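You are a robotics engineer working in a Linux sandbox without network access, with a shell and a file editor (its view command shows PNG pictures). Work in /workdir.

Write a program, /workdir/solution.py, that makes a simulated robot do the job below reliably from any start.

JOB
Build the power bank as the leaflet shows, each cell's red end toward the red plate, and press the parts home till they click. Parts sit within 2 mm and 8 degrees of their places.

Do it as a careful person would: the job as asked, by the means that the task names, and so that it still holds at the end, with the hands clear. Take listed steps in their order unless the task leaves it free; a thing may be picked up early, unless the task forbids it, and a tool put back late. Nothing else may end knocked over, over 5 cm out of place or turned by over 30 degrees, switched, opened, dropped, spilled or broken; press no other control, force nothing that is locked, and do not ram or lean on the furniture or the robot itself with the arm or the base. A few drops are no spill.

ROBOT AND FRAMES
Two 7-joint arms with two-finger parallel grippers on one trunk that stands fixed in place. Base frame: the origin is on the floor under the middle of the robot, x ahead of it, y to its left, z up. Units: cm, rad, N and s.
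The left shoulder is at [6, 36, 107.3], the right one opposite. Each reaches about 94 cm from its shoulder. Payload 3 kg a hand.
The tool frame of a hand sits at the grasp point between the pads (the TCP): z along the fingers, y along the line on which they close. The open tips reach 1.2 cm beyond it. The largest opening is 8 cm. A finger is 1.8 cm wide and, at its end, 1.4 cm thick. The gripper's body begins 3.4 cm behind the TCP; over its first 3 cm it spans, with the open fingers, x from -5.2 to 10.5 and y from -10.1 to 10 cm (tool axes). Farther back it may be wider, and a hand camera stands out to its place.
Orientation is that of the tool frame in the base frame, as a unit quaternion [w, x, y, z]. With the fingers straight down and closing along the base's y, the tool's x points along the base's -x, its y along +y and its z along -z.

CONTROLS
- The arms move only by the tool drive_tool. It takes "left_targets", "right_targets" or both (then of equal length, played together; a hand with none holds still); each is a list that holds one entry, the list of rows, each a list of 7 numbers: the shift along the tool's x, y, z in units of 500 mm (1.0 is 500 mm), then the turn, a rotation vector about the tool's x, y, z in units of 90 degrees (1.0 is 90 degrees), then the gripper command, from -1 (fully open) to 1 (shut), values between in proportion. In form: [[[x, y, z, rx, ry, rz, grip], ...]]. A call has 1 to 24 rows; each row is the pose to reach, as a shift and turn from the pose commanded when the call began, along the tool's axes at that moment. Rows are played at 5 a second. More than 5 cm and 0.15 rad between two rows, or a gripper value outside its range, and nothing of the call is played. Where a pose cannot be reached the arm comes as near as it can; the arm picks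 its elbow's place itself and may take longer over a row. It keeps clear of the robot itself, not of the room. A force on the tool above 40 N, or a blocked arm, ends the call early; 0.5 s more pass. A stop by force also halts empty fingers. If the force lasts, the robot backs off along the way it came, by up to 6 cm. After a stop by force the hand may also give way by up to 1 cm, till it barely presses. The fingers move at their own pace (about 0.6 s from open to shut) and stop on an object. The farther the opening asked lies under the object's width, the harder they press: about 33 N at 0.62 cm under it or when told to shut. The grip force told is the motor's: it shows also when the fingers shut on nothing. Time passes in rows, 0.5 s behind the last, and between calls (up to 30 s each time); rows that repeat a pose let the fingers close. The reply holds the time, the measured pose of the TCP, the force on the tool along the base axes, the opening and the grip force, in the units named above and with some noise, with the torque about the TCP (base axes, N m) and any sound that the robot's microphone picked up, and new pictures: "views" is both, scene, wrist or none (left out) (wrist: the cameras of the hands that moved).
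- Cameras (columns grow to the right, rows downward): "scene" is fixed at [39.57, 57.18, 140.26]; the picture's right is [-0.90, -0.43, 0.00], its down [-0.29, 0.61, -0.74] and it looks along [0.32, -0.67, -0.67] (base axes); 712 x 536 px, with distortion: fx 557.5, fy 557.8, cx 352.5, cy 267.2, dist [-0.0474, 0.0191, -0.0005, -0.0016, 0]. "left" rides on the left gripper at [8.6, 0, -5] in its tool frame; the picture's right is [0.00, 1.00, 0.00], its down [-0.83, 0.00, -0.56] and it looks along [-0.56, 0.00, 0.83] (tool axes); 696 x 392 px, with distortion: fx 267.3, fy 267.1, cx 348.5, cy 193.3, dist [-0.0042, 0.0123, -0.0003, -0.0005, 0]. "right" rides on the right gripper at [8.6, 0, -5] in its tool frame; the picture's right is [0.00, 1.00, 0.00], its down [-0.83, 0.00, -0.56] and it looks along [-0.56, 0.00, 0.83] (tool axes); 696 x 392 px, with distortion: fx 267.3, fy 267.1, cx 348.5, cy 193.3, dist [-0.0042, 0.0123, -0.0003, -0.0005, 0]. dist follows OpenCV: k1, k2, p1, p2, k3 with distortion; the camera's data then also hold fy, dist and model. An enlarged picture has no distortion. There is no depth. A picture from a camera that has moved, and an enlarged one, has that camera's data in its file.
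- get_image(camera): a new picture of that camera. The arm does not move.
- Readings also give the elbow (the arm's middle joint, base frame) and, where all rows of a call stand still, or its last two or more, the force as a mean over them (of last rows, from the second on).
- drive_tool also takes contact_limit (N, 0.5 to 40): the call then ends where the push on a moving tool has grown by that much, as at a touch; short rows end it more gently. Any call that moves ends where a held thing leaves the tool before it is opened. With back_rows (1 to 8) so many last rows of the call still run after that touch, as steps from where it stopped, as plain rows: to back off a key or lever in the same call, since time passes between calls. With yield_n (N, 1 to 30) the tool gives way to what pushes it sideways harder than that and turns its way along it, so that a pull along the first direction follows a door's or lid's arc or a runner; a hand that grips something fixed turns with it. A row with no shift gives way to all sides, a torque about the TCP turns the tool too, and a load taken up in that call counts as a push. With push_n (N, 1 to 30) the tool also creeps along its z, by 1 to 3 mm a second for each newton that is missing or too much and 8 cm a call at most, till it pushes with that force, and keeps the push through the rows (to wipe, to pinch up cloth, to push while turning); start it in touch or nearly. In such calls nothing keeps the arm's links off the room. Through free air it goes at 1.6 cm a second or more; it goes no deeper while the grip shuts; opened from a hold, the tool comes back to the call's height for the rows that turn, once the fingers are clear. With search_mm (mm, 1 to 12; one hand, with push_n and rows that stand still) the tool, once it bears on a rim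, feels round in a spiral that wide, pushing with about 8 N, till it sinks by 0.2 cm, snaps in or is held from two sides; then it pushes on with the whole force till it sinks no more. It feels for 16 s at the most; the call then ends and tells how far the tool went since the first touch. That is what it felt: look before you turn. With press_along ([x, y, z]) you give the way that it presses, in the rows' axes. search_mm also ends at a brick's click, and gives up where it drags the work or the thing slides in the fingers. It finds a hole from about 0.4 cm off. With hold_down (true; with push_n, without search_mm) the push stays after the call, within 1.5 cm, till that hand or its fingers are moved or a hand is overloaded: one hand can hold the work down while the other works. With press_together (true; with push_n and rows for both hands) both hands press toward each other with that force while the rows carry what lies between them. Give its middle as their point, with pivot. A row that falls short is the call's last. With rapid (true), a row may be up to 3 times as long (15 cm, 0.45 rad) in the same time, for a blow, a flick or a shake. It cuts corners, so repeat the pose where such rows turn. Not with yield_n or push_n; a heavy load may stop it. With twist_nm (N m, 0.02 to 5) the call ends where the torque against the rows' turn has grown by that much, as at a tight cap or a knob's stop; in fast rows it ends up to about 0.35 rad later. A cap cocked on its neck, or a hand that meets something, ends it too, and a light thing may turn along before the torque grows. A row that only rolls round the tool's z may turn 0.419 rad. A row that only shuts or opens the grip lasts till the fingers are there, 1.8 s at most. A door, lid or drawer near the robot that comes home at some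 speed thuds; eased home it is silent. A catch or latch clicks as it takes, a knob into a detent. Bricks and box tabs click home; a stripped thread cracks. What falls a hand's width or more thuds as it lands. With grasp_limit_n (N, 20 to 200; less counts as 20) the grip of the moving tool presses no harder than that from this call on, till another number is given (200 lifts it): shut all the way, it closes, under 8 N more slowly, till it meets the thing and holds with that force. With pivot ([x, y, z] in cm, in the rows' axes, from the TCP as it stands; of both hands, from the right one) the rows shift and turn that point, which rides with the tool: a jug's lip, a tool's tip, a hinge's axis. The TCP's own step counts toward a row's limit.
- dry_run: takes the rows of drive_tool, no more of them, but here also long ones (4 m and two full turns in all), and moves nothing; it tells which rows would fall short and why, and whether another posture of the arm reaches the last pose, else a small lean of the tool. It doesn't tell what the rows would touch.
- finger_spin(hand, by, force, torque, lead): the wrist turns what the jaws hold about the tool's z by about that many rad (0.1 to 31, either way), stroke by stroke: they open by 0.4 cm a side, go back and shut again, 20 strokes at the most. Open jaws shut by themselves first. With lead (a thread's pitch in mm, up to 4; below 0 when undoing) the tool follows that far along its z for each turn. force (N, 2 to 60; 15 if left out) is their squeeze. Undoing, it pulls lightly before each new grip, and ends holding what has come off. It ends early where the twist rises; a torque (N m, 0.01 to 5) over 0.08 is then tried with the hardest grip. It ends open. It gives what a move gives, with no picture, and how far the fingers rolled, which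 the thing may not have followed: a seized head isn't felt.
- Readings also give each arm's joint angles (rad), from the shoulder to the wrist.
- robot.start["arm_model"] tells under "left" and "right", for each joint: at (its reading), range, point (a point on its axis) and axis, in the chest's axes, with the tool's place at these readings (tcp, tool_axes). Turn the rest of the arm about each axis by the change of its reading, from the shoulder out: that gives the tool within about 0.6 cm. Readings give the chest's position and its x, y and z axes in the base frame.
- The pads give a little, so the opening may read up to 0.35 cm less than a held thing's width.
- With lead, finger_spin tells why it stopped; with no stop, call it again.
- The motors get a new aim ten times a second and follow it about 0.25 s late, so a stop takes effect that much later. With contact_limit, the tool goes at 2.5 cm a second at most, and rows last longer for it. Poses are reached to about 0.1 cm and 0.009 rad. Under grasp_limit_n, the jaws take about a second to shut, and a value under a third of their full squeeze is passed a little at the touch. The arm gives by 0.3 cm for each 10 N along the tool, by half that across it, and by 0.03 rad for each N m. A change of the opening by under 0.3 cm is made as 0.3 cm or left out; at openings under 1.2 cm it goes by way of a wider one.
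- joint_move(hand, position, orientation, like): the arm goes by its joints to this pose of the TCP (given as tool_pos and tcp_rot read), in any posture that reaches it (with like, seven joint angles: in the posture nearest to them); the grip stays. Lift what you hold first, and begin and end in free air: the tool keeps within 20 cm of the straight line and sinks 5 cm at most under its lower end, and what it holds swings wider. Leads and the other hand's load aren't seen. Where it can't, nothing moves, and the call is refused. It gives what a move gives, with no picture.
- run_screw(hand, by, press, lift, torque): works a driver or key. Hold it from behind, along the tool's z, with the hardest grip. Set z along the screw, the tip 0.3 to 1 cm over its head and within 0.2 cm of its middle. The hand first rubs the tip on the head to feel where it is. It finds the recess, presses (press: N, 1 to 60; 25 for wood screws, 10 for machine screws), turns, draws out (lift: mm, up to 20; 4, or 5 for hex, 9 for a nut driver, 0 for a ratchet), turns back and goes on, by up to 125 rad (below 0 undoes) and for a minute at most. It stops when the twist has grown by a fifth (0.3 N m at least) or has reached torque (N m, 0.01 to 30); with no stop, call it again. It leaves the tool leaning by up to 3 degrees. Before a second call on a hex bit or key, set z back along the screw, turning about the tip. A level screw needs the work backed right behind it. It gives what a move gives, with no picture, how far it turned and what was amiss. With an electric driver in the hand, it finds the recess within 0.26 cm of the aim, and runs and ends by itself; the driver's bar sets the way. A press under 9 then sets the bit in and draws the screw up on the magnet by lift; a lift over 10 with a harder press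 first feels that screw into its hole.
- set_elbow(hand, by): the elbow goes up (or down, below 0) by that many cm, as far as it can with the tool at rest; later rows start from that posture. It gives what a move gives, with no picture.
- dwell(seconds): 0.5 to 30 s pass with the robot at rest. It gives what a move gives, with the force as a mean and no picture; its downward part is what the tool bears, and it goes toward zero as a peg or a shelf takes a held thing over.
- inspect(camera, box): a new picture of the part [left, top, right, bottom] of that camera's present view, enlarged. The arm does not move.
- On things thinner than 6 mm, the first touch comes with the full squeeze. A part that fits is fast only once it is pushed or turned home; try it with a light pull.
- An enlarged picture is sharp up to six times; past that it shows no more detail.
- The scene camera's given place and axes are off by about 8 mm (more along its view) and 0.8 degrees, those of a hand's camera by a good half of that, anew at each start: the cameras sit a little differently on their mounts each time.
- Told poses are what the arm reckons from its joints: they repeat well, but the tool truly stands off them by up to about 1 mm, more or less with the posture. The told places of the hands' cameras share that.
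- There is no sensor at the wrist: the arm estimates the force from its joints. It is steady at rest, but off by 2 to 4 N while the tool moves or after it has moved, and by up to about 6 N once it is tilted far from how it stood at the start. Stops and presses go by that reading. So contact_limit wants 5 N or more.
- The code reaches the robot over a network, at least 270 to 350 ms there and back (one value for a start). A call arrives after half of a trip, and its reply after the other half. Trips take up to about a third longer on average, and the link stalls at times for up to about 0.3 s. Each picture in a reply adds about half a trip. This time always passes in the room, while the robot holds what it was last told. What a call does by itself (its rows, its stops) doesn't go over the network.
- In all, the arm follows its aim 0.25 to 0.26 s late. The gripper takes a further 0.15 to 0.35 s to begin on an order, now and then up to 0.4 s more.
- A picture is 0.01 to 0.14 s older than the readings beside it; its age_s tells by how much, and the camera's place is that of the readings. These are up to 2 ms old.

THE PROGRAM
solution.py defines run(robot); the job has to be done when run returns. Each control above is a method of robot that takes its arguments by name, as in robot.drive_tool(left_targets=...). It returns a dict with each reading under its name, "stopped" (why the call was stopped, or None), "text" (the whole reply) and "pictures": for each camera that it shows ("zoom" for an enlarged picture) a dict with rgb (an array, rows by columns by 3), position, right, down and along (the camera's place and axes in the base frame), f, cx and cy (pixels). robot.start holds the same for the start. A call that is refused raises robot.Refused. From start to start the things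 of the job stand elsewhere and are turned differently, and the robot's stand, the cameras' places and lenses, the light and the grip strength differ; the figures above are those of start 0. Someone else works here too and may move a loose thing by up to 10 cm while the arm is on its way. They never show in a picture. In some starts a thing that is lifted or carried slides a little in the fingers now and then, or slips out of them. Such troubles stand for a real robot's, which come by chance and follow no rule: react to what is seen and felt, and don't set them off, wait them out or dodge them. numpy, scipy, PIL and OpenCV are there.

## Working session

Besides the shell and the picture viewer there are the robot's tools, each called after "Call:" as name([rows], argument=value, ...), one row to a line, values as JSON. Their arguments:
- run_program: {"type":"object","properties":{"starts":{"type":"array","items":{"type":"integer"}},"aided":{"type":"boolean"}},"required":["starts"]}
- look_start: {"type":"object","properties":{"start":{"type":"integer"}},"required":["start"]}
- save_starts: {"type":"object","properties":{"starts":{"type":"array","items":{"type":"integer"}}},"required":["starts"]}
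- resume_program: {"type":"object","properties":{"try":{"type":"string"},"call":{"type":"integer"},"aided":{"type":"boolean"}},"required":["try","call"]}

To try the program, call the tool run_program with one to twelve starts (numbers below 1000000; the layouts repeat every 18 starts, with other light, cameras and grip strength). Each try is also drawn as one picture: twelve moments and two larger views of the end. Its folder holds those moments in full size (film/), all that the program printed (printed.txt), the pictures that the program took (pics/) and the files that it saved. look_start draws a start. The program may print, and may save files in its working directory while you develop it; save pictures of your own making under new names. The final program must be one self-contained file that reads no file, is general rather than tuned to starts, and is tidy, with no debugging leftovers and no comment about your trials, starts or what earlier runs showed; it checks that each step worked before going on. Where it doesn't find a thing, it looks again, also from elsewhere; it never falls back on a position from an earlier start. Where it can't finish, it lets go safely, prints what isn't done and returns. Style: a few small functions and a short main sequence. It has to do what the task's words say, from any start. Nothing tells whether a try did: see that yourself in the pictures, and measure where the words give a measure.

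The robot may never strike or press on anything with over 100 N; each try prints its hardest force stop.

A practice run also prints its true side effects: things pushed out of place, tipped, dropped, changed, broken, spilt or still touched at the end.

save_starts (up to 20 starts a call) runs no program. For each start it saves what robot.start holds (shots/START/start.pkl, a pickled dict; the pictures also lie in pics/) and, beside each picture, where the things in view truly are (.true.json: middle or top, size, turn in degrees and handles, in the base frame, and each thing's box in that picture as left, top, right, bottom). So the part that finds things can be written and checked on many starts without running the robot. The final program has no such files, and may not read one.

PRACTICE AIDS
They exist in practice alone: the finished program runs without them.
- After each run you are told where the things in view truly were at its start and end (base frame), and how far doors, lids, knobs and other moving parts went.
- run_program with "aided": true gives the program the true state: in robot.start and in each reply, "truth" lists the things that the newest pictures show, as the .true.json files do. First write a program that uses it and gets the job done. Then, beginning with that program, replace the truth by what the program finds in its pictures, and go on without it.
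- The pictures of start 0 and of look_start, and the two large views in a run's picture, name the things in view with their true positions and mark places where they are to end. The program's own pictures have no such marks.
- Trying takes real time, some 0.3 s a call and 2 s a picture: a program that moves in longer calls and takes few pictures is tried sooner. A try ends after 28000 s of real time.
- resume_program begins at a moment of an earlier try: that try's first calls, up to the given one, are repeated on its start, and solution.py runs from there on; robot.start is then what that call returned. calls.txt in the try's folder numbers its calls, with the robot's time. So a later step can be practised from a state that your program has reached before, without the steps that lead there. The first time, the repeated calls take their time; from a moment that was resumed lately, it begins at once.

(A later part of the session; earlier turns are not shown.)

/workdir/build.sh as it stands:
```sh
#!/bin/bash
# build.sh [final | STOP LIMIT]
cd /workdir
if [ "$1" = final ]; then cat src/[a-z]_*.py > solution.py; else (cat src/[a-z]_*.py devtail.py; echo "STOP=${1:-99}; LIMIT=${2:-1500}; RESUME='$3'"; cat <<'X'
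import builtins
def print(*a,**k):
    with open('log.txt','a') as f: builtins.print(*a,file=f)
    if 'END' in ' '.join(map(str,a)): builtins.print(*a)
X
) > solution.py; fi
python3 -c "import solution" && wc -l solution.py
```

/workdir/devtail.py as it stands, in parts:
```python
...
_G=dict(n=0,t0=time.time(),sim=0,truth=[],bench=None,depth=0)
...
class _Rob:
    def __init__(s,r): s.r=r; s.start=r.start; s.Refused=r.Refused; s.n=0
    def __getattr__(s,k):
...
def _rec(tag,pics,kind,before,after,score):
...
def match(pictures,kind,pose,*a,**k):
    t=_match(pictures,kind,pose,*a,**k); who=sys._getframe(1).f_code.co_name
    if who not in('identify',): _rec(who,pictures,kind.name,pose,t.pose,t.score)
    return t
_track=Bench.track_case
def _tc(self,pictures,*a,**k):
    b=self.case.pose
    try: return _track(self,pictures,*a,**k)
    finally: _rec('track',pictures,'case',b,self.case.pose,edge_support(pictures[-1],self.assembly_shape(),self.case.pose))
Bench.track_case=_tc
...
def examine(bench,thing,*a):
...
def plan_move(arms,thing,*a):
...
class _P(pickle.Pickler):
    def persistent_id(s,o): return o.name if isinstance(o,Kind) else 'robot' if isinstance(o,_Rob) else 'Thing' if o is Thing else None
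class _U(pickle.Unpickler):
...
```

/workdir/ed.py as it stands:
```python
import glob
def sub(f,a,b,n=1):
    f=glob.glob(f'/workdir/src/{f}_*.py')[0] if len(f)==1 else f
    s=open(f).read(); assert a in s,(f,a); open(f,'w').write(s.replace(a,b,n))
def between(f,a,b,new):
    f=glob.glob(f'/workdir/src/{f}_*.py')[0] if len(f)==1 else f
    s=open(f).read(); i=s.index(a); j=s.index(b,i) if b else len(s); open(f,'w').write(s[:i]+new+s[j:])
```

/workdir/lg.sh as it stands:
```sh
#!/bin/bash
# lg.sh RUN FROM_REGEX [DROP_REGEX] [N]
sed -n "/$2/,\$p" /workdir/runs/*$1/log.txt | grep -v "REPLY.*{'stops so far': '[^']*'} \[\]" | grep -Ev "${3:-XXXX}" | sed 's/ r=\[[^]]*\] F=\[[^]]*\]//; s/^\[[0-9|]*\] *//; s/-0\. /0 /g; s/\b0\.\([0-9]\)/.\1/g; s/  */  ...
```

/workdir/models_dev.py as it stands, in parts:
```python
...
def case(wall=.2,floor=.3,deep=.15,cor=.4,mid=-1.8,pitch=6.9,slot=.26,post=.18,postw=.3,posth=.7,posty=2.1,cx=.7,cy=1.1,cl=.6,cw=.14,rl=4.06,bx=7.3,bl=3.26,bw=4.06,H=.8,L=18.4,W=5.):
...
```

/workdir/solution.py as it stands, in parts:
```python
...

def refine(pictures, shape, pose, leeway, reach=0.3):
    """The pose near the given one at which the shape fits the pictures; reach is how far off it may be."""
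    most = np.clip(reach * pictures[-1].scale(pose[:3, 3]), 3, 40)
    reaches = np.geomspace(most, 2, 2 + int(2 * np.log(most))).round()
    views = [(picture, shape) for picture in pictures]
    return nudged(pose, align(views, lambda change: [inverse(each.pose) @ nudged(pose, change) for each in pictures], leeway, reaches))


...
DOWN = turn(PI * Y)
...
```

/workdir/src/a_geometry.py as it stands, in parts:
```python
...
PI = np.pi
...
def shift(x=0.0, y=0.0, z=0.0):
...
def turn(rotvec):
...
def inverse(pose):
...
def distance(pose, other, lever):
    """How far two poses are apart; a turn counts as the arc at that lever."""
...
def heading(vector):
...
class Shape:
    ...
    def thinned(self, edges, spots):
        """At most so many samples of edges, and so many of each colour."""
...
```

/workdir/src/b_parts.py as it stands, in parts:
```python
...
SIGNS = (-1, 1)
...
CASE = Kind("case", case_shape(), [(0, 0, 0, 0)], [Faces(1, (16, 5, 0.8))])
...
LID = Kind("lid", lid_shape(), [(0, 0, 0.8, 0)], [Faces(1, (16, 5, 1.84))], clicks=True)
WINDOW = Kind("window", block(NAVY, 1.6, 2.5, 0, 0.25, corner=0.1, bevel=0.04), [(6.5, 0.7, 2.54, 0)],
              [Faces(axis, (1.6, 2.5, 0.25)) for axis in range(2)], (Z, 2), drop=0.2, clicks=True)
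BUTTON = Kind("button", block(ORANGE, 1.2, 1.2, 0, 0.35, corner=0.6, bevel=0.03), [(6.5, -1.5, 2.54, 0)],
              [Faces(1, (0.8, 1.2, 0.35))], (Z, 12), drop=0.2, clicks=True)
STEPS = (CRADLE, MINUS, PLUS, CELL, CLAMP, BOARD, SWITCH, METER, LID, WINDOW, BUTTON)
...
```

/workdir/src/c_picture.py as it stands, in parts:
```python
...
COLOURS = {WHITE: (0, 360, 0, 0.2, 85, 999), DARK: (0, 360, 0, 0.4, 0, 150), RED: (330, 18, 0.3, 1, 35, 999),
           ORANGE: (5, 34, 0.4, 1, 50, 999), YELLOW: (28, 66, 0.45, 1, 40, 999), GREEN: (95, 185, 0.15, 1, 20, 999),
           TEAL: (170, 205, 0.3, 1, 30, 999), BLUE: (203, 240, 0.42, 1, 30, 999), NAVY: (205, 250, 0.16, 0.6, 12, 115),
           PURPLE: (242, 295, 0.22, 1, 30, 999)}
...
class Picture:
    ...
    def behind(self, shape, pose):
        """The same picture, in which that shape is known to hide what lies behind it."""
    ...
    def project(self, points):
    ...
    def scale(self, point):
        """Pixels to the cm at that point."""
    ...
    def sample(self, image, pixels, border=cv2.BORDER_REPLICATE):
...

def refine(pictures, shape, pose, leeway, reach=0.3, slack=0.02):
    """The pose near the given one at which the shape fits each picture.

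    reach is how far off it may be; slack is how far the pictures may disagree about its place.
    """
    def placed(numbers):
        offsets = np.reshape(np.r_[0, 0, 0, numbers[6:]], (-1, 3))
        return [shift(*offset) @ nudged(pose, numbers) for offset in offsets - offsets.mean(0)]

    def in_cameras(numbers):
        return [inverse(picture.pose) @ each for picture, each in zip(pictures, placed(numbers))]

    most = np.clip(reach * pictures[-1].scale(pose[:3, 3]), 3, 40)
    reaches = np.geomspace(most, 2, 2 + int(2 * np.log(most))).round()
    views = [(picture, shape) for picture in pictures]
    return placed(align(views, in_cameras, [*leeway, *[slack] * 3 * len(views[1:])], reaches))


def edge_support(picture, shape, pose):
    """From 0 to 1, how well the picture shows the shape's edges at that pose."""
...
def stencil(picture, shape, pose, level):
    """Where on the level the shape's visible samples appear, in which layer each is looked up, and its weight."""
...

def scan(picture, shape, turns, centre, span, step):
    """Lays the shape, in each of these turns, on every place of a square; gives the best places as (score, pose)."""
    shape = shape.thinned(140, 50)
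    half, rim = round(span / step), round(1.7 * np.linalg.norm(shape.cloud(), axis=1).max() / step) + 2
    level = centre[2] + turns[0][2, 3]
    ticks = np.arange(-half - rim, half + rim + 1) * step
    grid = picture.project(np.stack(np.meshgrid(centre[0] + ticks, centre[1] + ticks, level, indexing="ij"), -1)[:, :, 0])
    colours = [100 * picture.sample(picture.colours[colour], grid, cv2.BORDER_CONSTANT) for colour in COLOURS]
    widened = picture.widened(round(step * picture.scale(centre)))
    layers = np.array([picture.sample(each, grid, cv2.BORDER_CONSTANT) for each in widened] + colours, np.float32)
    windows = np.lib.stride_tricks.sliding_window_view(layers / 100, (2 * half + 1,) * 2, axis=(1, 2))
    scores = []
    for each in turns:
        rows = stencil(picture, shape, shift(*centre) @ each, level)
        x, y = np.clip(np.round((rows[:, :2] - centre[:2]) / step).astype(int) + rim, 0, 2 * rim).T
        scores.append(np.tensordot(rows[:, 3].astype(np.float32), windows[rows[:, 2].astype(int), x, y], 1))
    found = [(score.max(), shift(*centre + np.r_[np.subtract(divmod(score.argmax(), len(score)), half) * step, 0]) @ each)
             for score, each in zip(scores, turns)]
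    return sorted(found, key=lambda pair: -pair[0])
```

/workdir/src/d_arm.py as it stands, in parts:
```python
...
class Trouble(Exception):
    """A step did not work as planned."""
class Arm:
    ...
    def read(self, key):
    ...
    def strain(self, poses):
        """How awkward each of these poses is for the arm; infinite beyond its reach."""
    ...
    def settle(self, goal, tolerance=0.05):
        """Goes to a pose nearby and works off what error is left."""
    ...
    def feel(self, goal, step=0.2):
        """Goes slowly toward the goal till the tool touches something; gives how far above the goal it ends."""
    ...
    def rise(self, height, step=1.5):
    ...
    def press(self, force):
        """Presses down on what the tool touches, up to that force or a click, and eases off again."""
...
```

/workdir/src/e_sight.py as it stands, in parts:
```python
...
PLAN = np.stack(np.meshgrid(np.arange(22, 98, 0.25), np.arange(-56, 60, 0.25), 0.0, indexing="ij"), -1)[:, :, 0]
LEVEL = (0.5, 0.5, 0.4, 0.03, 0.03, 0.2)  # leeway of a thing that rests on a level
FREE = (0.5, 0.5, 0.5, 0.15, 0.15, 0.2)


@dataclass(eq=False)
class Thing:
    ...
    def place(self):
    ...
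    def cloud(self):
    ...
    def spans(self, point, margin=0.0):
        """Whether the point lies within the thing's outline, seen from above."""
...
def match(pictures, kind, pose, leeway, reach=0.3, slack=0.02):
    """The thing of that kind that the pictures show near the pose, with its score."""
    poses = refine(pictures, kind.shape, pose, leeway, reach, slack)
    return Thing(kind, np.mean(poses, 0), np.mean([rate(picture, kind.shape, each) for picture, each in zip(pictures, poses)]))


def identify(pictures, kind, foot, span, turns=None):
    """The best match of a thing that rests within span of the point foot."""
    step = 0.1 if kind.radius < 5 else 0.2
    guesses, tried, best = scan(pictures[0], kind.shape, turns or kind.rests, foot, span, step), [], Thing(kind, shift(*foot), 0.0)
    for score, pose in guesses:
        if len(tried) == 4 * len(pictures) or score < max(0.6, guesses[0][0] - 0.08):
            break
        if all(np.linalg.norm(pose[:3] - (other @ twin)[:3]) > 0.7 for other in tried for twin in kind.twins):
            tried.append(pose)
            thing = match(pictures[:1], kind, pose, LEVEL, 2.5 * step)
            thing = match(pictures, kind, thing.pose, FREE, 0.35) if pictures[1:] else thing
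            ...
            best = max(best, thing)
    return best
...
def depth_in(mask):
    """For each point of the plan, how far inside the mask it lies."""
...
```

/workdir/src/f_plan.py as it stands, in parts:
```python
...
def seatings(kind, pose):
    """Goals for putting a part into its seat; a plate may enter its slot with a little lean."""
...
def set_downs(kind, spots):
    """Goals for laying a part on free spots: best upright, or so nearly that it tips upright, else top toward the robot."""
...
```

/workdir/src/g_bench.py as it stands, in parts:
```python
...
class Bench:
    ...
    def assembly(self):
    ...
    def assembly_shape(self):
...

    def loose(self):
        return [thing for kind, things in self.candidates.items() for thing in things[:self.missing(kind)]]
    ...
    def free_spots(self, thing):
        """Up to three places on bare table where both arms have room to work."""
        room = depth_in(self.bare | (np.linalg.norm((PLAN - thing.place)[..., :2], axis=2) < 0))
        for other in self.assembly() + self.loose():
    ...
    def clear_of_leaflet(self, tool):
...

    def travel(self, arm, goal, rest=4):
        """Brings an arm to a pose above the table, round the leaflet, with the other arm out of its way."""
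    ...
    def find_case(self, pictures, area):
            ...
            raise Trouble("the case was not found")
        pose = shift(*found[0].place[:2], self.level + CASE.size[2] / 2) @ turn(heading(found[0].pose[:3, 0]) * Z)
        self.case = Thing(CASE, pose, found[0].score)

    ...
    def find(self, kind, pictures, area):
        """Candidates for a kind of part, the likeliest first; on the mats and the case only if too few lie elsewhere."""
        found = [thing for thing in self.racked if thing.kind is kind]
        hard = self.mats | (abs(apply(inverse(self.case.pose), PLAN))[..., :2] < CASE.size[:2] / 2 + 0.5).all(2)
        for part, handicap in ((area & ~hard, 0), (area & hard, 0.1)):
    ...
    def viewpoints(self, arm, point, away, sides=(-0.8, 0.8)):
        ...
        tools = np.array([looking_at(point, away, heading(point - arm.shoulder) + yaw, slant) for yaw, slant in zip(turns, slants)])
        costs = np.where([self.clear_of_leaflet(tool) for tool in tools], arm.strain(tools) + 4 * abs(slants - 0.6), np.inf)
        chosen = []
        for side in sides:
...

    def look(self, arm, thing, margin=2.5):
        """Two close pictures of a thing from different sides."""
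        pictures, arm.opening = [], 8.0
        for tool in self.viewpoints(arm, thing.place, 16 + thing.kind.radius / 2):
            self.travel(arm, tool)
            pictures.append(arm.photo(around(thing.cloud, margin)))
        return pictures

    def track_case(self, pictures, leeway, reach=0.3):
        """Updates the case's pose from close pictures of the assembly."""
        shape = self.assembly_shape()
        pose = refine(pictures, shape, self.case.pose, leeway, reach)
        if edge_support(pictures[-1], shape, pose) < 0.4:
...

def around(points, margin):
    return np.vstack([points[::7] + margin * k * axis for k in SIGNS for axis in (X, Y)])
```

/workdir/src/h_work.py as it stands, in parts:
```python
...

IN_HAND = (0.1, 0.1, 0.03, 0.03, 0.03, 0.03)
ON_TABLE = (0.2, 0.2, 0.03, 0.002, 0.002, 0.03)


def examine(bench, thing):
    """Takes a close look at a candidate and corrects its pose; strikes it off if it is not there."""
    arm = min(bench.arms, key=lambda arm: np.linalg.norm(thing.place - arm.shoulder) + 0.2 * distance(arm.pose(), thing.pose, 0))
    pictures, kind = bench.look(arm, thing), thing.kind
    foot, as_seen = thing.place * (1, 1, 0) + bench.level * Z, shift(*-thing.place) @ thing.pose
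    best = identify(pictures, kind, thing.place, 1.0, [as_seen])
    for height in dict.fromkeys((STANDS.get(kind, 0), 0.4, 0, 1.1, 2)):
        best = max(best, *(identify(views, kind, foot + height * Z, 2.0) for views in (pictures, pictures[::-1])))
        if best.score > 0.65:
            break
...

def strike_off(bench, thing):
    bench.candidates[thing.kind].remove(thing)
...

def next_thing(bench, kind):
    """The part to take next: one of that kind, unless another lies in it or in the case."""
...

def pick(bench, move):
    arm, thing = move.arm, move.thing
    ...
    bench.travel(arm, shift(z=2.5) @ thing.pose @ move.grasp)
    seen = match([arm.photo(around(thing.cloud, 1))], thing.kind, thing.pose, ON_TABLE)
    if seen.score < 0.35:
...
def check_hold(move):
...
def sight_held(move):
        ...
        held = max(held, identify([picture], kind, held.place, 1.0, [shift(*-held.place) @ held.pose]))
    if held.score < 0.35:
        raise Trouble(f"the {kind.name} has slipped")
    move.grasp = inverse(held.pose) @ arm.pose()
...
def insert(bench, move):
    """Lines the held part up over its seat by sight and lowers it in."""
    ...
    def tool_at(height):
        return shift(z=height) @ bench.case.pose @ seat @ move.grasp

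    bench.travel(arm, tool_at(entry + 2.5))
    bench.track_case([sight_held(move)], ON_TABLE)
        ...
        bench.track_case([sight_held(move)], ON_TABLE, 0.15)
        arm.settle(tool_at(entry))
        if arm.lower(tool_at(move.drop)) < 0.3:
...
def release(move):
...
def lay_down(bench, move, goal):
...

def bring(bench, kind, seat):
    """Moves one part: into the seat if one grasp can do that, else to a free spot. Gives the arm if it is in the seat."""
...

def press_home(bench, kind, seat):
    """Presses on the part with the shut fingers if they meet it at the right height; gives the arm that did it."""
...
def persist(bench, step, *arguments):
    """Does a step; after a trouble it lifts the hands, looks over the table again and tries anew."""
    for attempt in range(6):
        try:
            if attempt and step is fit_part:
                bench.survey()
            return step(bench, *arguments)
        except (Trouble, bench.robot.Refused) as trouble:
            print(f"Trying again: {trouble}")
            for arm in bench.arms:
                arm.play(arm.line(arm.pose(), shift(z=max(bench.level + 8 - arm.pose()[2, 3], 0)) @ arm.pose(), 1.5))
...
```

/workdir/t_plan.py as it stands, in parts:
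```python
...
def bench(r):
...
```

View /workdir/pics/p1.png

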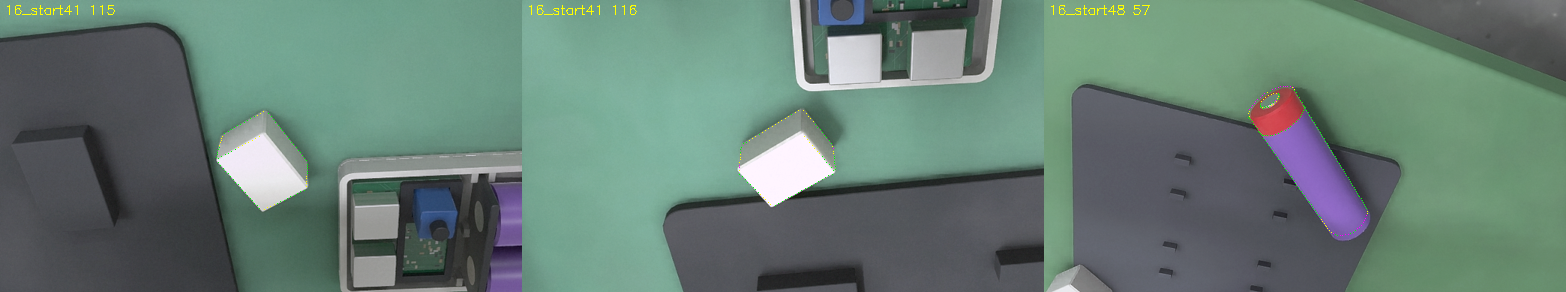

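```bash
cd /workdir && cat > e2.py <<'E'
from ed import *
sub('c','''def refine(pictures, shape, pose, leeway, reach=0.3, slack=0.02):
    """The pose near the given one at which the shape fits each picture.

    reach is how far off it may be; slack is how far the pictures may disagree about its place.
    """''','''def refine(pictures, shape, pose, leeway, reach=0.3):
    """The poses within reach of the given one at which the shape fits each picture; they differ by small shifts."""''')
sub('c','*[slack] * 3','*[0.07] * 3')
sub('e','reach=0.3, slack=0.02):','reach=0.3):')
sub('e','leeway, reach, slack)','leeway, reach)')
sub('e','''FREE = (0.5, 0.5, 0.5, 0.15, 0.15, 0.2)
''','''FREE = (0.5, 0.5, 0.5, 0.15, 0.15, 0.2)
KNOWN = (0.2, 0.2, 0.06, 0.02, 0.02, 0.04)
IN_HAND = (0.1, 0.1, 0.03, 0.03, 0.03, 0.03)
''')
sub('e','''def identify(pictures, kind, foot, span, turns=None):
    """The best match of a thing that rests within span of the point foot."""''','''def identify(pictures, kind, foot, span, turns=None, known=()):
    """The best match of a thing that rests within span of the point foot and is none of the known things."""''')
sub('e','''    guesses, tried, best = scan(pictures[0], kind.shape, turns or kind.rests, foot, span, step), [], Thing(kind, shift(*foot), 0.0)
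''','''    guesses = scan(pictures[0], kind.shape, turns or kind.rests, foot, span, step, [each.place for each in known if each.kind is kind])
    tried, best = [], Thing(kind, shift(*foot), 0.0)
''')
between('c','def scan(',None,'''def scan(picture, shape, turns, centre, span, step, taken=()):
    """Lays the shape, in each of these turns, on every untaken place of a square; gives the best as (score, pose)."""
    shape = shape.thinned(140, 50)
    half, rim = round(span / step), round(1.7 * np.linalg.norm(shape.cloud(), axis=1).max() / step) + 2
    level = centre[2] + turns[0][2, 3]
    ticks = np.arange(-half - rim, half + rim + 1) * step
    places = np.stack(np.meshgrid(centre[0] + ticks, centre[1] + ticks, level, indexing="ij"), -1)[:, :, 0]
    grid, places = picture.project(places), places[rim:-rim, rim:-rim].reshape(-1, 3)
    untaken = (np.linalg.norm(places[:, None] - np.reshape(taken, (-1, 3)), axis=2) > 0.8).all(1)
    colours = [100 * picture.sample(picture.colours[colour], grid, cv2.BORDER_CONSTANT) for colour in COLOURS]
    widened = picture.widened(round(step * picture.scale(centre)))
    layers = np.array([picture.sample(each, grid, cv2.BORDER_CONSTANT) for each in widened] + colours, np.float32)
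    windows = np.lib.stride_tricks.sliding_window_view(layers / 100, (2 * half + 1,) * 2, axis=(1, 2))
    found = []
    for each in turns:
        rows = stencil(picture, shape, shift(*centre) @ each, level)
        x, y = np.clip(np.round((rows[:, :2] - centre[:2]) / step).astype(int) + rim, 0, 2 * rim).T
        scores = np.tensordot(rows[:, 3].astype(np.float32), windows[rows[:, 2].astype(int), x, y], 1).ravel() * untaken
        found.append((scores.max(), shift(*places[scores.argmax(), :2], centre[2]) @ each))
    return sorted(found, key=lambda pair: -pair[0])
''')
between('g','    def track_case(','def around','''    def track_case(self, picture, reach=0.3):
        """Updates the case's pose from a close picture of the assembly."""
        shape = self.assembly_shape()
        pose, = refine([picture], shape, self.levelled(self.case.pose), (0.2, 0.2, 0.1, 0.003, 0.003, 0.03), reach)
        if edge_support(picture, shape, pose) < 0.4:
            raise Trouble("the case is not where it was")
        self.case.pose = pose

    def levelled(self, pose):
        """The nearest pose at which the case stands on the table."""
        return shift(*pose[:2, 3], self.level + CASE.size[2] / 2) @ turn(heading(pose[:3, 0]) * Z)


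''')
sub('g','''        pose = shift(*found[0].place[:2], self.level + CASE.size[2] / 2) @ turn(heading(found[0].pose[:3, 0]) * Z)
        self.case = Thing(CASE, pose, found[0].score)''','''        self.case = Thing(CASE, self.levelled(found[0].pose), found[0].score)''')
sub('g','depth_in(self.bare | (np.linalg.norm((PLAN - thing.place)[..., :2], axis=2) < 0))','depth_in(self.bare)')
sub('g','def track_case(self, picture, reach=0.3)','def track_case(self, picture)')
sub('g','0.003, 0.003, 0.03), reach)','0.003, 0.003, 0.03))')
sub('h','''IN_HAND = (0.1, 0.1, 0.03, 0.03, 0.03, 0.03)
ON_TABLE = (0.2, 0.2, 0.03, 0.002, 0.002, 0.03)


''','')
sub('h','1.0, [as_seen])','1.0, [as_seen], bench.assembly())')
sub('h','''        best = max(best, *(identify(views, kind, foot + height * Z, 2.0) for views in (pictures, pictures[::-1])))
''','''        for views in (pictures, pictures[::-1]):
            best = max(best, identify(views, kind, foot + height * Z, 2.0, known=bench.assembly()))
''')
between('h','def next_thing','def pick','''def next_thing(bench, kind, seat):
    """The part to take next: one of that kind, unless another lies in it or in the case."""
    for _ in range(3):
        things = [thing for thing in bench.loose() if thing.kind is kind]
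        things = sorted(things, key=lambda thing: min(distance(thing.pose, bench.case.pose @ seat, 0), 6))[:1]
        things = [other for under in [bench.case] + things for other in bench.loose()
                  if other.kind is not kind and other.kind.radius < under.kind.radius and under.spans(other.place)] + things
        if things and examine(bench, things[0]):
            return things[0]
    raise Trouble(f"no {kind.name} was found")


''')
sub('h','thing.pose, ON_TABLE)','thing.pose, KNOWN)')
between('h','    bench.travel(arm, tool_at(entry + 2.5))','        arm.settle(tool_at(entry))','''    hides_case = goal.kind is LID
    asides = [shift(*bench.case.pose[:3, 1] * 9 * k * hides_case) @ tool_at(entry + 2.5) for k in SIGNS]
    for _ in range(4):
        bench.travel(arm, min(asides, key=lambda tool: bench.effort(arm, tool)))
        bench.track_case(sight_held(move))
        arm.move(tool_at(entry + 2.5), rest=0)
        arm.move(tool_at(entry), 1.0, rest=4)
        picture = sight_held(move)
        if not hides_case:
            bench.track_case(picture)
''')
sub('g','''    def travel(self''','''    def effort(self, arm, tool):
        return arm.strain(tool) if self.clear_of_leaflet(tool) else np.inf

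    def travel(self''')
sub('g','''        costs = np.where([self.clear_of_leaflet(tool) for tool in tools], arm.strain(tools) + 4 * abs(slants - 0.6), np.inf)
''','''        costs = [self.effort(arm, tool) for tool in tools] + 4 * abs(slants - 0.6)
''')
between('h','def bring(','def persist','''def bring(bench, thing, kind, seat):
    """Moves a part into the seat if it belongs there and one grasp can do that, else to a free spot; tells which."""
    obstacles = bench.obstacles(thing)
    direct = thing.kind is kind and plan_move(bench.arms, thing, seatings(kind, bench.case.pose @ seat), obstacles, kind.drop)
    move = direct or plan_move(bench.arms, thing, set_downs(thing.kind, bench.free_spots(thing)), obstacles, 0.3)
    if not move:
        raise Trouble(f"there is no room to take the {thing.kind.name}")
    pick(bench, move)
    try:
        if direct:
            insert(bench, move)
            thing.pose = bench.case.pose @ seat
        else:
            lay_down(bench, move, shift(z=move.drop + 0.05) @ move.goal)
            check_hold(move)
    except Trouble:
        if abs(move.arm.read("finger_gap") - move.width) < 0.4:
            lay_down(bench, move, thing.pose)
        raise
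    finally:
        release(move)
    return bool(direct)


def misfit(thing, pose):
    return min(distance(thing.pose @ twin, pose, min(thing.kind.radius / 2, 2)) for twin in thing.kind.twins)


def seated(bench, kind, seat):
    """Whether two close pictures show a part of that kind in the seat."""
    pictures = []
    for picture in bench.look(Thing(kind, bench.case.pose @ seat)):
        bench.track_case(picture.behind(kind.shape, bench.case.pose @ seat))
        pictures.append(picture.behind(bench.assembly_shape(), bench.case.pose))
        pictures[-1].pose = inverse(bench.case.pose) @ picture.pose
    seen = match(pictures, kind, seat, FREE, 0.2)
    return seen.score > 0.4 and misfit(seen, seat) < 0.17


def press_home(bench, kind, spot):
    """Presses with the shut fingers on the part that is seated there, if they meet it at about the right height."""
    top = bench.case.pose @ spot @ shift(z=kind.size[2] / 2 + 1.2)
    ways = [(arm, top @ turn(quarter * PI / 2 * Z) @ DOWN, quarter % 2) for arm in bench.arms for quarter in range(4)]
    arm, tool, _ = min(ways, key=lambda way: bench.effort(*way[:2]) + 0.05 * distance(way[0].pose(), way[1], 8) + 0.5 * way[2])
    arm.opening = 0.0
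    bench.travel(arm, shift(z=2) @ tool, rest=2)
    arm.settle(shift(z=2) @ tool, 0.1)
    arm.feel(shift(z=0.5) @ tool, 0.4)
    if abs(arm.feel(shift(z=-0.7) @ tool) - 0.7) < 0.45:
        arm.press(33 if kind.clicks else 25)
    arm.rise(3)


def fit_part(bench, kind, seat):
    """Brings a part of that kind into the seat, presses it home and checks it."""
    for _ in range(6):
        thing = next_thing(bench, kind, seat)
        if (thing.kind is kind and misfit(thing, bench.case.pose @ seat) < 0.25) or bring(bench, thing, kind, seat):
            for x in (0, -7, 7.9) if kind is LID else (0,):
                press_home(bench, kind, seat @ shift(x))
            if seated(bench, kind, seat):
                strike_off(bench, thing)
                bench.fitted.append((kind, seat))
                return
    raise Trouble(f"the {kind.name} is not in its seat")


''')
sub('h','''    arm = min(bench.arms, key=lambda arm: np.linalg.norm(thing.place - arm.shoulder) + 0.2 * distance(arm.pose(), thing.pose, 0))
    pictures, kind = bench.look(arm, thing), thing.kind''','''    pictures, kind = bench.look(thing), thing.kind''')
sub('g','''    def look(self, arm, thing, margin=2.5):
        """Two close pictures of a thing from different sides."""
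''','''    def look(self, thing):
        """Two close pictures of a thing from different sides."""
        arm = min(self.arms, key=lambda arm: np.linalg.norm(thing.place - arm.shoulder) + 0.3 * distance(arm.pose(), thing.pose, 0))
''')
sub('g','around(thing.cloud, margin)))','around(thing.cloud, 2.5)))')
sub('devtail.py','''def _tc(self,pictures,*a,**k):
    b=self.case.pose
    try: return _track(self,pictures,*a,**k)
    finally: _rec('track',pictures,'case',b,self.case.pose,edge_support(pictures[-1],self.assembly_shape(),self.case.pose))''','''def _tc(self,picture,*a,**k):
    b=self.case.pose
    try: return _track(self,picture,*a,**k)
    finally: _rec('track',[picture],'case',b,self.case.pose,edge_support(picture,self.assembly_shape(),self.case.pose))''')
sub('devtail.py','''    if who not in('identify',): _rec(who,pictures,kind.name,pose,t.pose,t.score)
    return t''','''    _G['last']=max(_G.get('last',0),t.score)
    if who=='seated': C=_G['bench'].case.pose; _rec(who,pictures,kind.name,C@pose,C@t.pose,t.score)
    if who=='pick': _rec(who,pictures,kind.name,pose,t.pose,t.score)
    return t
_sight=sight_held
def sight_held(move,*a):
    b=move.arm.pose()@inverse(move.grasp); _G['last']=0; p=_sight(move,*a)
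    _rec('held',[p],move.thing.kind.name,b,move.arm.pose()@inverse(move.grasp),_G['last']); return p''')
E
python3 e2.py && ls runs/016_start41/*.pkl && ./build.sh 99 1700 /workdir/runs/016_start41/b673.pkl
```

```text
runs/016_start41/b124.pkl
runs/016_start41/b155.pkl
runs/016_start41/b188.pkl
runs/016_start41/b220.pkl
runs/016_start41/b250.pkl
runs/016_start41/b286.pkl
runs/016_start41/b322.pkl
runs/016_start41/b357.pkl
runs/016_start41/b389.pkl
runs/016_start41/b422.pkl
runs/016_start41/b450.pkl
runs/016_start41/b528.pkl
runs/016_start41/b561.pkl
runs/016_start41/b592.pkl
runs/016_start41/b60.pkl
runs/016_start41/b623.pkl
runs/016_start41/b673.pkl
runs/016_start41/b713.pkl
runs/016_start41/b753.pkl
runs/016_start41/b793.pkl
runs/016_start41/b837.pkl
runs/016_start41/b877.pkl
runs/016_start41/b92.pkl
1509 solution.py
```

Call:
resume_program(try="016_start41", call=673, aided=true)

```text
start 41: the program ran to its end; ended at 1960 s after 273 calls; force stops 0; side effects: none; picture: runs/017_start41/film.png
truly, at the start (base frame, cm): power bank case middle [62.3, 3.0, 73.8], turned -86.0 degrees; minus plate middle [68.0, 26.9, 74.8], turned -87.0 degrees; plus plate middle [68.2, 22.7, 74.8], turned -87.0 degrees; minus plate middle [68.5, 18.5, 74.8], turned -87.0 degrees; cell cradle middle [52.3, 3.4, 73.9], turned -35.0 degrees; lithium cell middle [72.6, 11.9, 74.3], turned 49.0 degrees; lithium cell middle [55.1, 17.2, 74.7], turned -32.0 degrees; cell cradle middle [54.7, -6.2, 73.9], turned -32.0 degrees; lithium cell middle [66.2, 37.1, 74.3], turned -53.0 degrees; lithium cell middle [48.4, 28.0, 74.7], turned 109.0 degrees; control board middle [60.5, -14.2, 75.1], turned -83.0 degrees; cell clamp middle [75.2, -4.7, 74.0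], turned 105.0 degrees; cell clamp middle [69.7, 3.4, 74.0], turned 49.0 degrees; charge meter middle [59.9, -8.5, 74.1], turned 78.0 degrees; switch block middle [76.1, 3.1, 73.9], turned -79.0 degrees; power bank lid middle [46.4, -16.0, 74.3], turned -87.0 degrees
truly, at the end (base frame, cm): power bank case middle [62.2, 3.0, 73.8], turned -87.0 degrees; minus plate middle [62.5, -2.1, 74.6], turned -86.0 degrees; plus plate middle [62.0, 4.8, 74.6], turned -86.0 degrees; minus plate middle [61.6, 11.6, 74.6], turned -86.0 degrees; cell cradle middle [62.2, 1.4, 74.1], turned -87.0 degrees; lithium cell middle [60.8, 8.1, 74.7], turned -86.0 degrees; lithium cell middle [63.3, 1.4, 74.7], turned 93.0 degrees; cell cradle middle [61.8, 8.2, 74.1], turned -86.0 degrees; lithium cell middle [61.2, 1.3, 74.7], turned 93.0 degrees; lithium cell middle [62.9, 8.2, 74.7], turned -86.0 degrees; control board middle [62.6, -4.2, 74.2], turned -87.0 degrees; cell clamp middle [62.3, 1.4, 75.2], turned 92.0 degrees; cell clamp middle [61.9, 8.2, 75.2], turned 94.0 degrees; charge meter middle [63.1, -3.5, 74.9], turned 94.0 degrees; switch block middle [61.2, -3.6, 74.9], turned -88.0 degrees; power bank lid middle [62.2, 3.0, 75.1], turned -87.0 degrees
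[1960|1136] END fitted 15
```

```bash
cd /workdir && ./lg.sh 17_start41 "." "find_case" 75
```

```text
PART lid 14 call 2
examine(.88) up=[0 .04 1.] lid p[146, 147] s=.82 dw=[.08 -.02 -.14] r=[2. -.1 .1] true_err=[-.02 .01 -.09]
plan lid at [46.38 -15.99 74.21] right cost=1.3 w=5 g=[0 0. .92] pitch=[0 -0.] drop=.0 goal=[62.16 2.94 75.16] up=1.00 (.1s)
pick lid p[148] s=.83 dw=[-.01 -.03 .07] r=[-.5 -.2 -.1] true_err=[-.04 -.02 -.01]
feel pick #10 from [0 .02 1.78] end [0 .08 .04] gap=5.61
held lid p[149] s=.82 dw=[.02 0. .03] r=[-1.4 -.1 .5] true_err=[.05 -.08 .01]
track case p[149] s=.76 dw=[.02 -.08 0] r=[0 0 -0.] true_err=[-.01 -.13 .04]
held lid p[150] s=.84 dw=[0. .03 0.] r=[-.3 .2 0] true_err=[.02 -.01 .02]
feel lower #19 from [.03 .02 1.86] end [.05 0 .13] gap=4.95
feel press_home #23 from [.01 -.01 1.55] end [-.05 0. .01] gap=.0
feel press_home #24 from [-.05 0. 1.21] end [-.04 .03 .82] gap=.0
REPLY 27 None {'heard': 'snap'} []
press #28 F=[5.4, 14.7, 21.5, -.9] moved [-.04 -.04 -.04]
feel press_home #31 from [0 .02 1.52] end [-.02 0 .04] gap=.0
feel press_home #32 from [-.02 0 1.24] end [.03 -.03 .7] gap=.0
press #38 F=[6.9, 15.4, 22.3, 29.0, 32.8, .7] moved [0. .04 .03]
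feel press_home #41 from [.01 0 1.47] end [-.04 -.04 -.01] gap=.0
feel press_home #42 from [-.04 -.04 1.19] end [.06 -.03 .7] gap=.0
press #47 F=[6.6, 16.3, 23.8, 31.9, .2] moved [-.07 .06 0.]
track case p[151] s=.88 dw=[-.08 .03 .01] r=[0. 0. -.1] true_err=[-.1 -.11 .05]
track case p[152] s=.90 dw=[.04 .02 0.] r=[0 0. 0.] true_err=[-.06 -.09 .05]
seated lid p[151, 152] s=.87 dw=[.05 .06 -.03] r=[.4 .2 0.] true_err=[-.01 -.03 .04]
PART window 15 call 52
examine(.71) up=[.04 -.01 1.] window p[153, 154] s=.68 dw=[.05 .02 -.02] r=[-.7 -2. -.3] 
plan window at [73.17 -11.9 74.69] right cost=6.2 w=1.6 g=[0 0 1.15] pitch=[-1. 0.] drop=.2 goal=[63.22 -3.54 76.12] up=1.00 (.8s)
pick window p[155] s=.67 dw=[0 .01 .02] r=[0 .3 0.] 
feel pick #60 from [.01 -.02 1.73] end [.01 -.06 .08] gap=2.18
feel lower #67 from [-.08 -.07 1.47] end [-.01 0 0] gap=1.49
Trying again: the window has slipped
SURVEY p 160 level 73.45 case [62.14 2.95 73.85] window .60@73,-12 | button .87@74,-17 .52@75,41
PART window 15 call 93
examine(.60) up=[.03 -.01 1.] window p[161, 162] s=.71 dw=[.08 -.01 .02] r=[-.5 -2.1 -.5] 
plan window at [73.18 -11.89 74.69] right cost=6.2 w=1.6 g=[0 0 1.15] pitch=[-1. 0.] drop=.2 goal=[63.2 -3.5 76.11] up=1.00 (.8s)
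pick window p[163] s=.72 dw=[-.02 .01 .02] r=[-.1 .2 .2] 
feel pick #101 from [.01 .03 1.79] end [-.02 -.04 .01] gap=2.21
feel lower #107 from [-.04 -.01 1.53] end [.01 -.03 .05] gap=1.49
Trying again: the window has slipped
SURVEY p 168 level 73.45 case [62.19 3.01 73.85] window .63@73,-12 | button .87@74,-17 .48@75,41
PART window 15 call 133
examine(.63) up=[.03 -.01 1.] window p[169, 170] s=.73 dw=[.09 -.01 .02] r=[-.6 -1.9 .5] 
plan window at [73.19 -11.93 74.67] right cost=6.2 w=1.6 g=[0 0 1.15] pitch=[-1. 0.] drop=.2 goal=[63.27 -3.44 76.11] up=1.00 (.7s)
pick window p[171] s=.61 dw=[.04 .02 .02] r=[-.2 .2 .4] 
feel pick #141 from [.07 -.01 1.74] end [-.04 .03 .04] gap=2.15
feel lower #147 from [-.03 -.07 1.53] end [-.02 .04 -.02] gap=1.49
Trying again: the window has slipped
SURVEY p 176 level 73.45 case [62.23 3.05 73.85] window .66@73,-12 | button .78@74,-17 .44@84,44
PART window 15 call 173
examine(.66) up=[.04 -.01 1.] window p[177, 178] s=.74 dw=[.02 -.04 -.03] r=[-.8 -2.3 -1.5] 
plan window at [73.19 -11.82 74.63] right cost=6.3 w=1.6 g=[0 0 1.15] pitch=[-1. 0.] drop=.2 goal=[63.3 -3.4 76.11] up=1.00 (.7s)
pick window p[179] s=.64 dw=[.03 0 .02] r=[-.1 .2 .6] 
feel pick #181 from [-.02 0 1.8] end [-.03 .01 -.02] gap=2.18
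feel lower #187 from [.01 -.06 1.44] end [-.01 .04 .03] gap=1.49
Trying again: the window has slipped
SURVEY p 184 level 73.45 case [62.13 2.96 73.85] window .67@73,-12 | button .86@74,-17 .47@75,41
PART window 15 call 213
examine(.67) up=[.03 -.01 1.] window p[185, 186] s=.76 dw=[.06 .08 .06] r=[-.6 -2. -.3] 
plan window at [73.11 -11.75 74.68] right cost=6.2 w=1.6 g=[0 0 1.15] pitch=[-1. 0.] drop=.2 goal=[63.2 -3.49 76.11] up=1.00 (.7s)
pick window p[187] s=.74 dw=[.02 0 .02] r=[-.2 .2 .3] 
feel pick #221 from [-.04 -.02 1.81] end [-.01 .01 .02] gap=2.18
feel lower #227 from [.07 .03 1.52] end [.03 .03 .05] gap=1.49
Trying again: the window has slipped
SURVEY p 192 level 73.45 case [62.07 2.91 73.85] window .63@73,-12 | button .86@74,-17 .48@75,41
PART window 15 call 253
examine(.63) up=[.03 -.02 1.] window p[193, 194] s=.74 dw=[.01 .01 -.03] r=[-.9 -1.6 0] 
plan window at [73.1 -11.72 74.65] right cost=6.1 w=1.6 g=[0 0 1.15] pitch=[-1. 0.] drop=.2 goal=[63.15 -3.54 76.11] up=1.00 (.7s)
pick window p[195] s=.68 dw=[.04 0 .02] r=[-.1 .3 .4] 
feel pick #261 from [-.02 .03 1.76] end [.01 -.04 .01] gap=2.18
feel lower #267 from [.02 .03 1.45] end [.01 .05 .01] gap=1.49
Trying again: the window has slipped
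too many tries
END fitted 15
```

```bash
cd /workdir && python3 show.py x0.75 c3 17_start41 149 152 153 r 154 155 156
```

```text
(no output)
```

View /workdir/pics/p1.png

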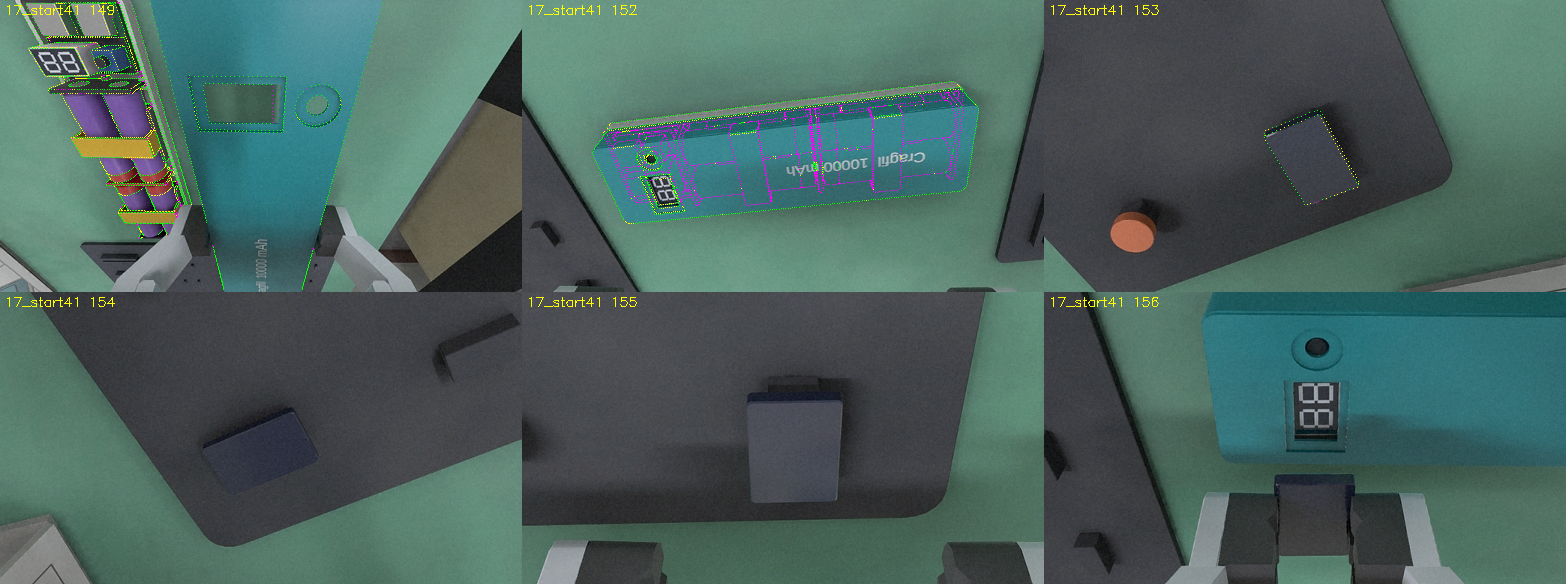

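```bash
cd /workdir && cat > e3.py <<'E'
from ed import *
sub('h','''    if held.score < 0.35:
        raise Trouble(f"the {kind.name} has slipped")''','''    if edge_support(picture, kind.shape, held.pose) < 0.4:
        raise Trouble(f"the {kind.name} has slipped")''')
sub('h','''    return seen.score > 0.4 and misfit(seen, seat) < 0.17''','''    return misfit(seen, seat) < 0.17 and (any(arm.clicks for arm in bench.arms) if kind.clicks else seen.score > 0.4)''')
sub('h','''Whether two close pictures show a part of that kind in the seat."""''','''Whether two close pictures show a part of that kind in the seat, and it has clicked if it is one that does."""''')
between('h','    for _ in range(6):\n        thing = next_thing','    raise Trouble(f"the {kind.name} is not in its seat")','''    for attempt in range(6):
        thing = next_thing(bench, kind, seat)
        lies_there = attempt < 2 and thing.kind is kind and misfit(thing, bench.case.pose @ seat) < 0.25
        if lies_there or bring(bench, thing, kind, seat):
            press_home(bench, kind, seat)
            if seated(bench, kind, seat):
                return bench.note_fitted(thing, seat)
''')
sub('h','def press_home(bench, kind, spot)','def press_home(bench, kind, seat)')
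sub('h','on the part that is seated there,','on the part in the seat,')
sub('h','pose @ spot @','pose @ seat @')
between('h','def strike_off','def next_thing','')
sub('h','        strike_off(bench, thing)','        bench.candidates[kind].remove(thing)')
sub('g','''    def loose(self):''','''    def note_fitted(self, thing, seat):
        self.candidates[thing.kind].remove(thing)
        self.fitted.append((thing.kind, seat))
        for arm in self.arms:
            arm.clicks = 0

    def loose(self):''')
sub('g','''        found = [thing for thing in self.racked if thing.kind is kind]
''','''        found = [thing for thing in self.racked if thing.kind is kind and thing in self.candidates.get(kind, self.racked)]
''')
sub('b','(Z, 2), drop=0.2, clicks=True)','(Z, 2), drop=0.1, clicks=True)')
sub('b','(Z, 12), drop=0.2, clicks=True)','(Z, 12), drop=0.1, clicks=True)')
E
python3 e3.py && ./build.sh 99 1700 /workdir/runs/017_start41/b52.pkl; head -3 runs/017_start41/calls.txt; wc -l runs/017_start41/calls.txt
```

```text
1508 solution.py
1 0.2 s get_image
2 0.6 s get_image
3 3.4 s drive_tool
946 runs/017_start41/calls.txt
```

```bash
cd /workdir && python3 - <<'E'
from ed import *
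sub('devtail.py',"s.Refused=r.Refused; s.n=0","s.Refused=r.Refused; s.n=int(RESUME.split('/b')[-1][:-4]) if RESUME else 0")
E
cp runs/017_start41/b52.pkl runs/017_start41/b725.pkl; ./build.sh 99 1700 /workdir/runs/017_start41/b725.pkl
```

```text
1508 solution.py
```

Call:
resume_program(try="017_start41", call=725, aided=true)

```text
start 41: the program ran to its end; ended at 1707 s after 74 calls; force stops 0; side effects: none; picture: runs/018_start41/film.png
truly, at the start (base frame, cm): power bank case middle [62.3, 3.0, 73.8], turned -86.0 degrees; minus plate middle [68.0, 26.9, 74.8], turned -87.0 degrees; plus plate middle [68.2, 22.7, 74.8], turned -87.0 degrees; minus plate middle [68.5, 18.5, 74.8], turned -87.0 degrees; cell cradle middle [52.3, 3.4, 73.9], turned -35.0 degrees; lithium cell middle [72.6, 11.9, 74.3], turned 49.0 degrees; lithium cell middle [55.1, 17.2, 74.7], turned -32.0 degrees; cell cradle middle [54.7, -6.2, 73.9], turned -32.0 degrees; lithium cell middle [66.2, 37.1, 74.3], turned -53.0 degrees; lithium cell middle [48.4, 28.0, 74.7], turned 109.0 degrees; control board middle [60.5, -14.2, 75.1], turned -83.0 degrees; cell clamp middle [75.2, -4.7, 74.0], turned 105.0 degrees; cell clamp middle [69.7, 3.4, 74.0], turned 49.0 degrees; charge meter middle [59.9, -8.5, 74.1], turned 78.0 degrees; switch block middle [76.1, 3.1, 73.9], turned -79.0 degrees; power bank lid middle [46.4, -16.0, 74.3], turned -87.0 degrees
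truly, at the end (base frame, cm): power bank case middle [62.2, 2.9, 73.8], turned -86.0 degrees; charge meter middle [63.2, -3.6, 74.9], turned 95.0 degrees; power bank lid middle [62.2, 2.9, 75.1], turned -87.0 degrees; meter window middle [63.3, -3.6, 76.1], turned -88.0 degrees; button cap middle [61.1, -3.7, 76.1], turned -69.0 degrees
[1707|229] END fitted 17
```

```bash
cd /workdir && ./lg.sh 18_start41 "." "find_case" 60
```

```text
PART window 15 call 727
examine(.71) up=[.03 -.01 1.] window p[153, 154] s=.74 dw=[.05 .05 -.01] r=[-.7 -1.8 -.2] true_err=[-.03 .03 -.01]
plan window at [73.17 -11.87 74.69] right cost=8.3 w=1.6 g=[0 0 1.15] pitch=[-1. 0.] drop=.1 goal=[63.22 -3.54 76.12] up=1.00 (1.2s)
pick window p[155] s=.71 dw=[-.01 -.02 .02] r=[-.1 .3 .1] true_err=[-.05 .01 .01]
feel pick #735 from [.02 -.03 1.78] end [-.02 .07 -.01] gap=2.18
held window p[156] s=.11 dw=[.03 .11 0.] r=[.1 .4 .1] true_err=[.02 .06 .01]
track case p[156] s=.86 dw=[.03 .09 -.04] r=[0. 0. -.2] true_err=[-.03 0 .02]
held window p[157] s=.05 dw=[0. 0. 0.] r=[-.1 .2 .2] true_err=[0. -.01 .03]
track case p[157] s=.84 dw=[.03 -.02 .03] r=[0. 0. -.1] true_err=[0 -.02 .05]
feel lower #746 from [.02 -.03 .23] end [.04 .06 .02] gap=1.49
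feel press_home #752 from [.06 -.03 1.5] end [.01 0 0] gap=.0
REPLY 753 stopped in row 6 (right hand): the force on the tool changed by as much as was a {'heard': 'snap'} []
feel press_home #753 from [.01 0 1.2] end [.06 .01 .8] gap=.0
press #758 F=[5.8, 13.4, 21.5, 31.1, -1.0] moved [-.1 -.06 .03]
track case p[158] s=.62 dw=[0 .04 0.] r=[0 -.1 .4] true_err=[0 -.08 .05]
track case p[159] s=.86 dw=[-.01 .06 -.02] r=[0. 0. -.1] true_err=[-.01 -.02 .03]
seated window p[158, 159] s=.64 dw=[-.03 -.01 .08] r=[.4 .4 -.5] true_err=[-.06 .01 .07]
PART button 16 call 763
examine(.86) up=[.04 .02 1.] button p[160, 161] s=.88 dw=[.09 .03 -.03] r=[1. -2.3 -.1] true_err=[.04 -.05 -.01]
plan button at [73.84 -17.45 74.69] right cost=9.3 w=1.2 g=[-.26 -.15 1.2] pitch=[-2. -0.] drop=.1 goal=[61.08 -3.5 76.14] up=1.00 (5.0s)
pick button p[162] s=.90 dw=[.03 .02 .02] r=[.1 -.1 0.] true_err=[.06 -.03 .01]
feel pick #771 from [-.02 0 1.79] end [0 -.06 .02] gap=1.78
held button p[163] s=.59 dw=[.04 -.02 0.] r=[-.1 .1 0] true_err=[.08 0. -.07]
track case p[163] s=.65 dw=[0 -.05 -.02] r=[0 0 0.] true_err=[-.01 -.07 .01]
held button p[164] s=.50 dw=[.03 -.01 0.] r=[-.1 .1 0] true_err=[.03 .06 -.06]
track case p[164] s=.61 dw=[0 -.01 .02] r=[0 0. 0.] true_err=[-.02 -.08 .03]
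feel lower #782 from [-.03 -.04 .28] end [-.04 .09 .02] gap=1.06
feel press_home #787 from [-.02 0 1.47] end [.01 -.03 0] gap=.0
feel press_home #788 from [.01 -.03 1.2] end [.07 -.01 .87] gap=.0
REPLY 791 None {'heard': 'snap'} []
press #792 F=[6.2, 15.9, 22.5, -1.0] moved [-.06 -.04 -.06]
track case p[165] s=.78 dw=[.01 -.17 -.02] r=[0 0. -.1] true_err=[0 -.05 .01]
track case p[166] s=.70 dw=[-.04 .06 .02] r=[0. 0 0.] true_err=[-.04 .01 .03]
seated button p[165, 166] s=.87 dw=[-.01 -.01 .06] r=[1.9 1.2 .2] true_err=[-.06 .03 .1]
END fitted 17
```

```bash
cd /workdir && ls runs/018_start41/ runs/018_start41/film | head -60 | tr '\n' ' '; python3 show.py x0.75 c3 18_start41 157 163 164 r 165 166 159
```

```text
runs/018_start41/: b727.pkl b763.pkl calls.txt film film.png fits.jsonl log.txt p153.json p153.png p154.json p154.png p155.json p155.png p156.json p156.png p157.json p157.png p158.json p158.png p159.json p159.png p160.json p160.png p161.json p161.png p162.json p162.png p163.json p163.png p164.json p164.png p165.json p165.png p166.json p166.png pics printed.txt solution.py  runs/018_start41/film: 00_1438s.png 01_1438s.png 02_1514s.png 03_1514s.png 04_1514s.png 05_1594s.png 06_1594s.png 07_1678s.png 08_1678s.png 09_1678s.png 10_1707s.png 11_1707s.png 
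```

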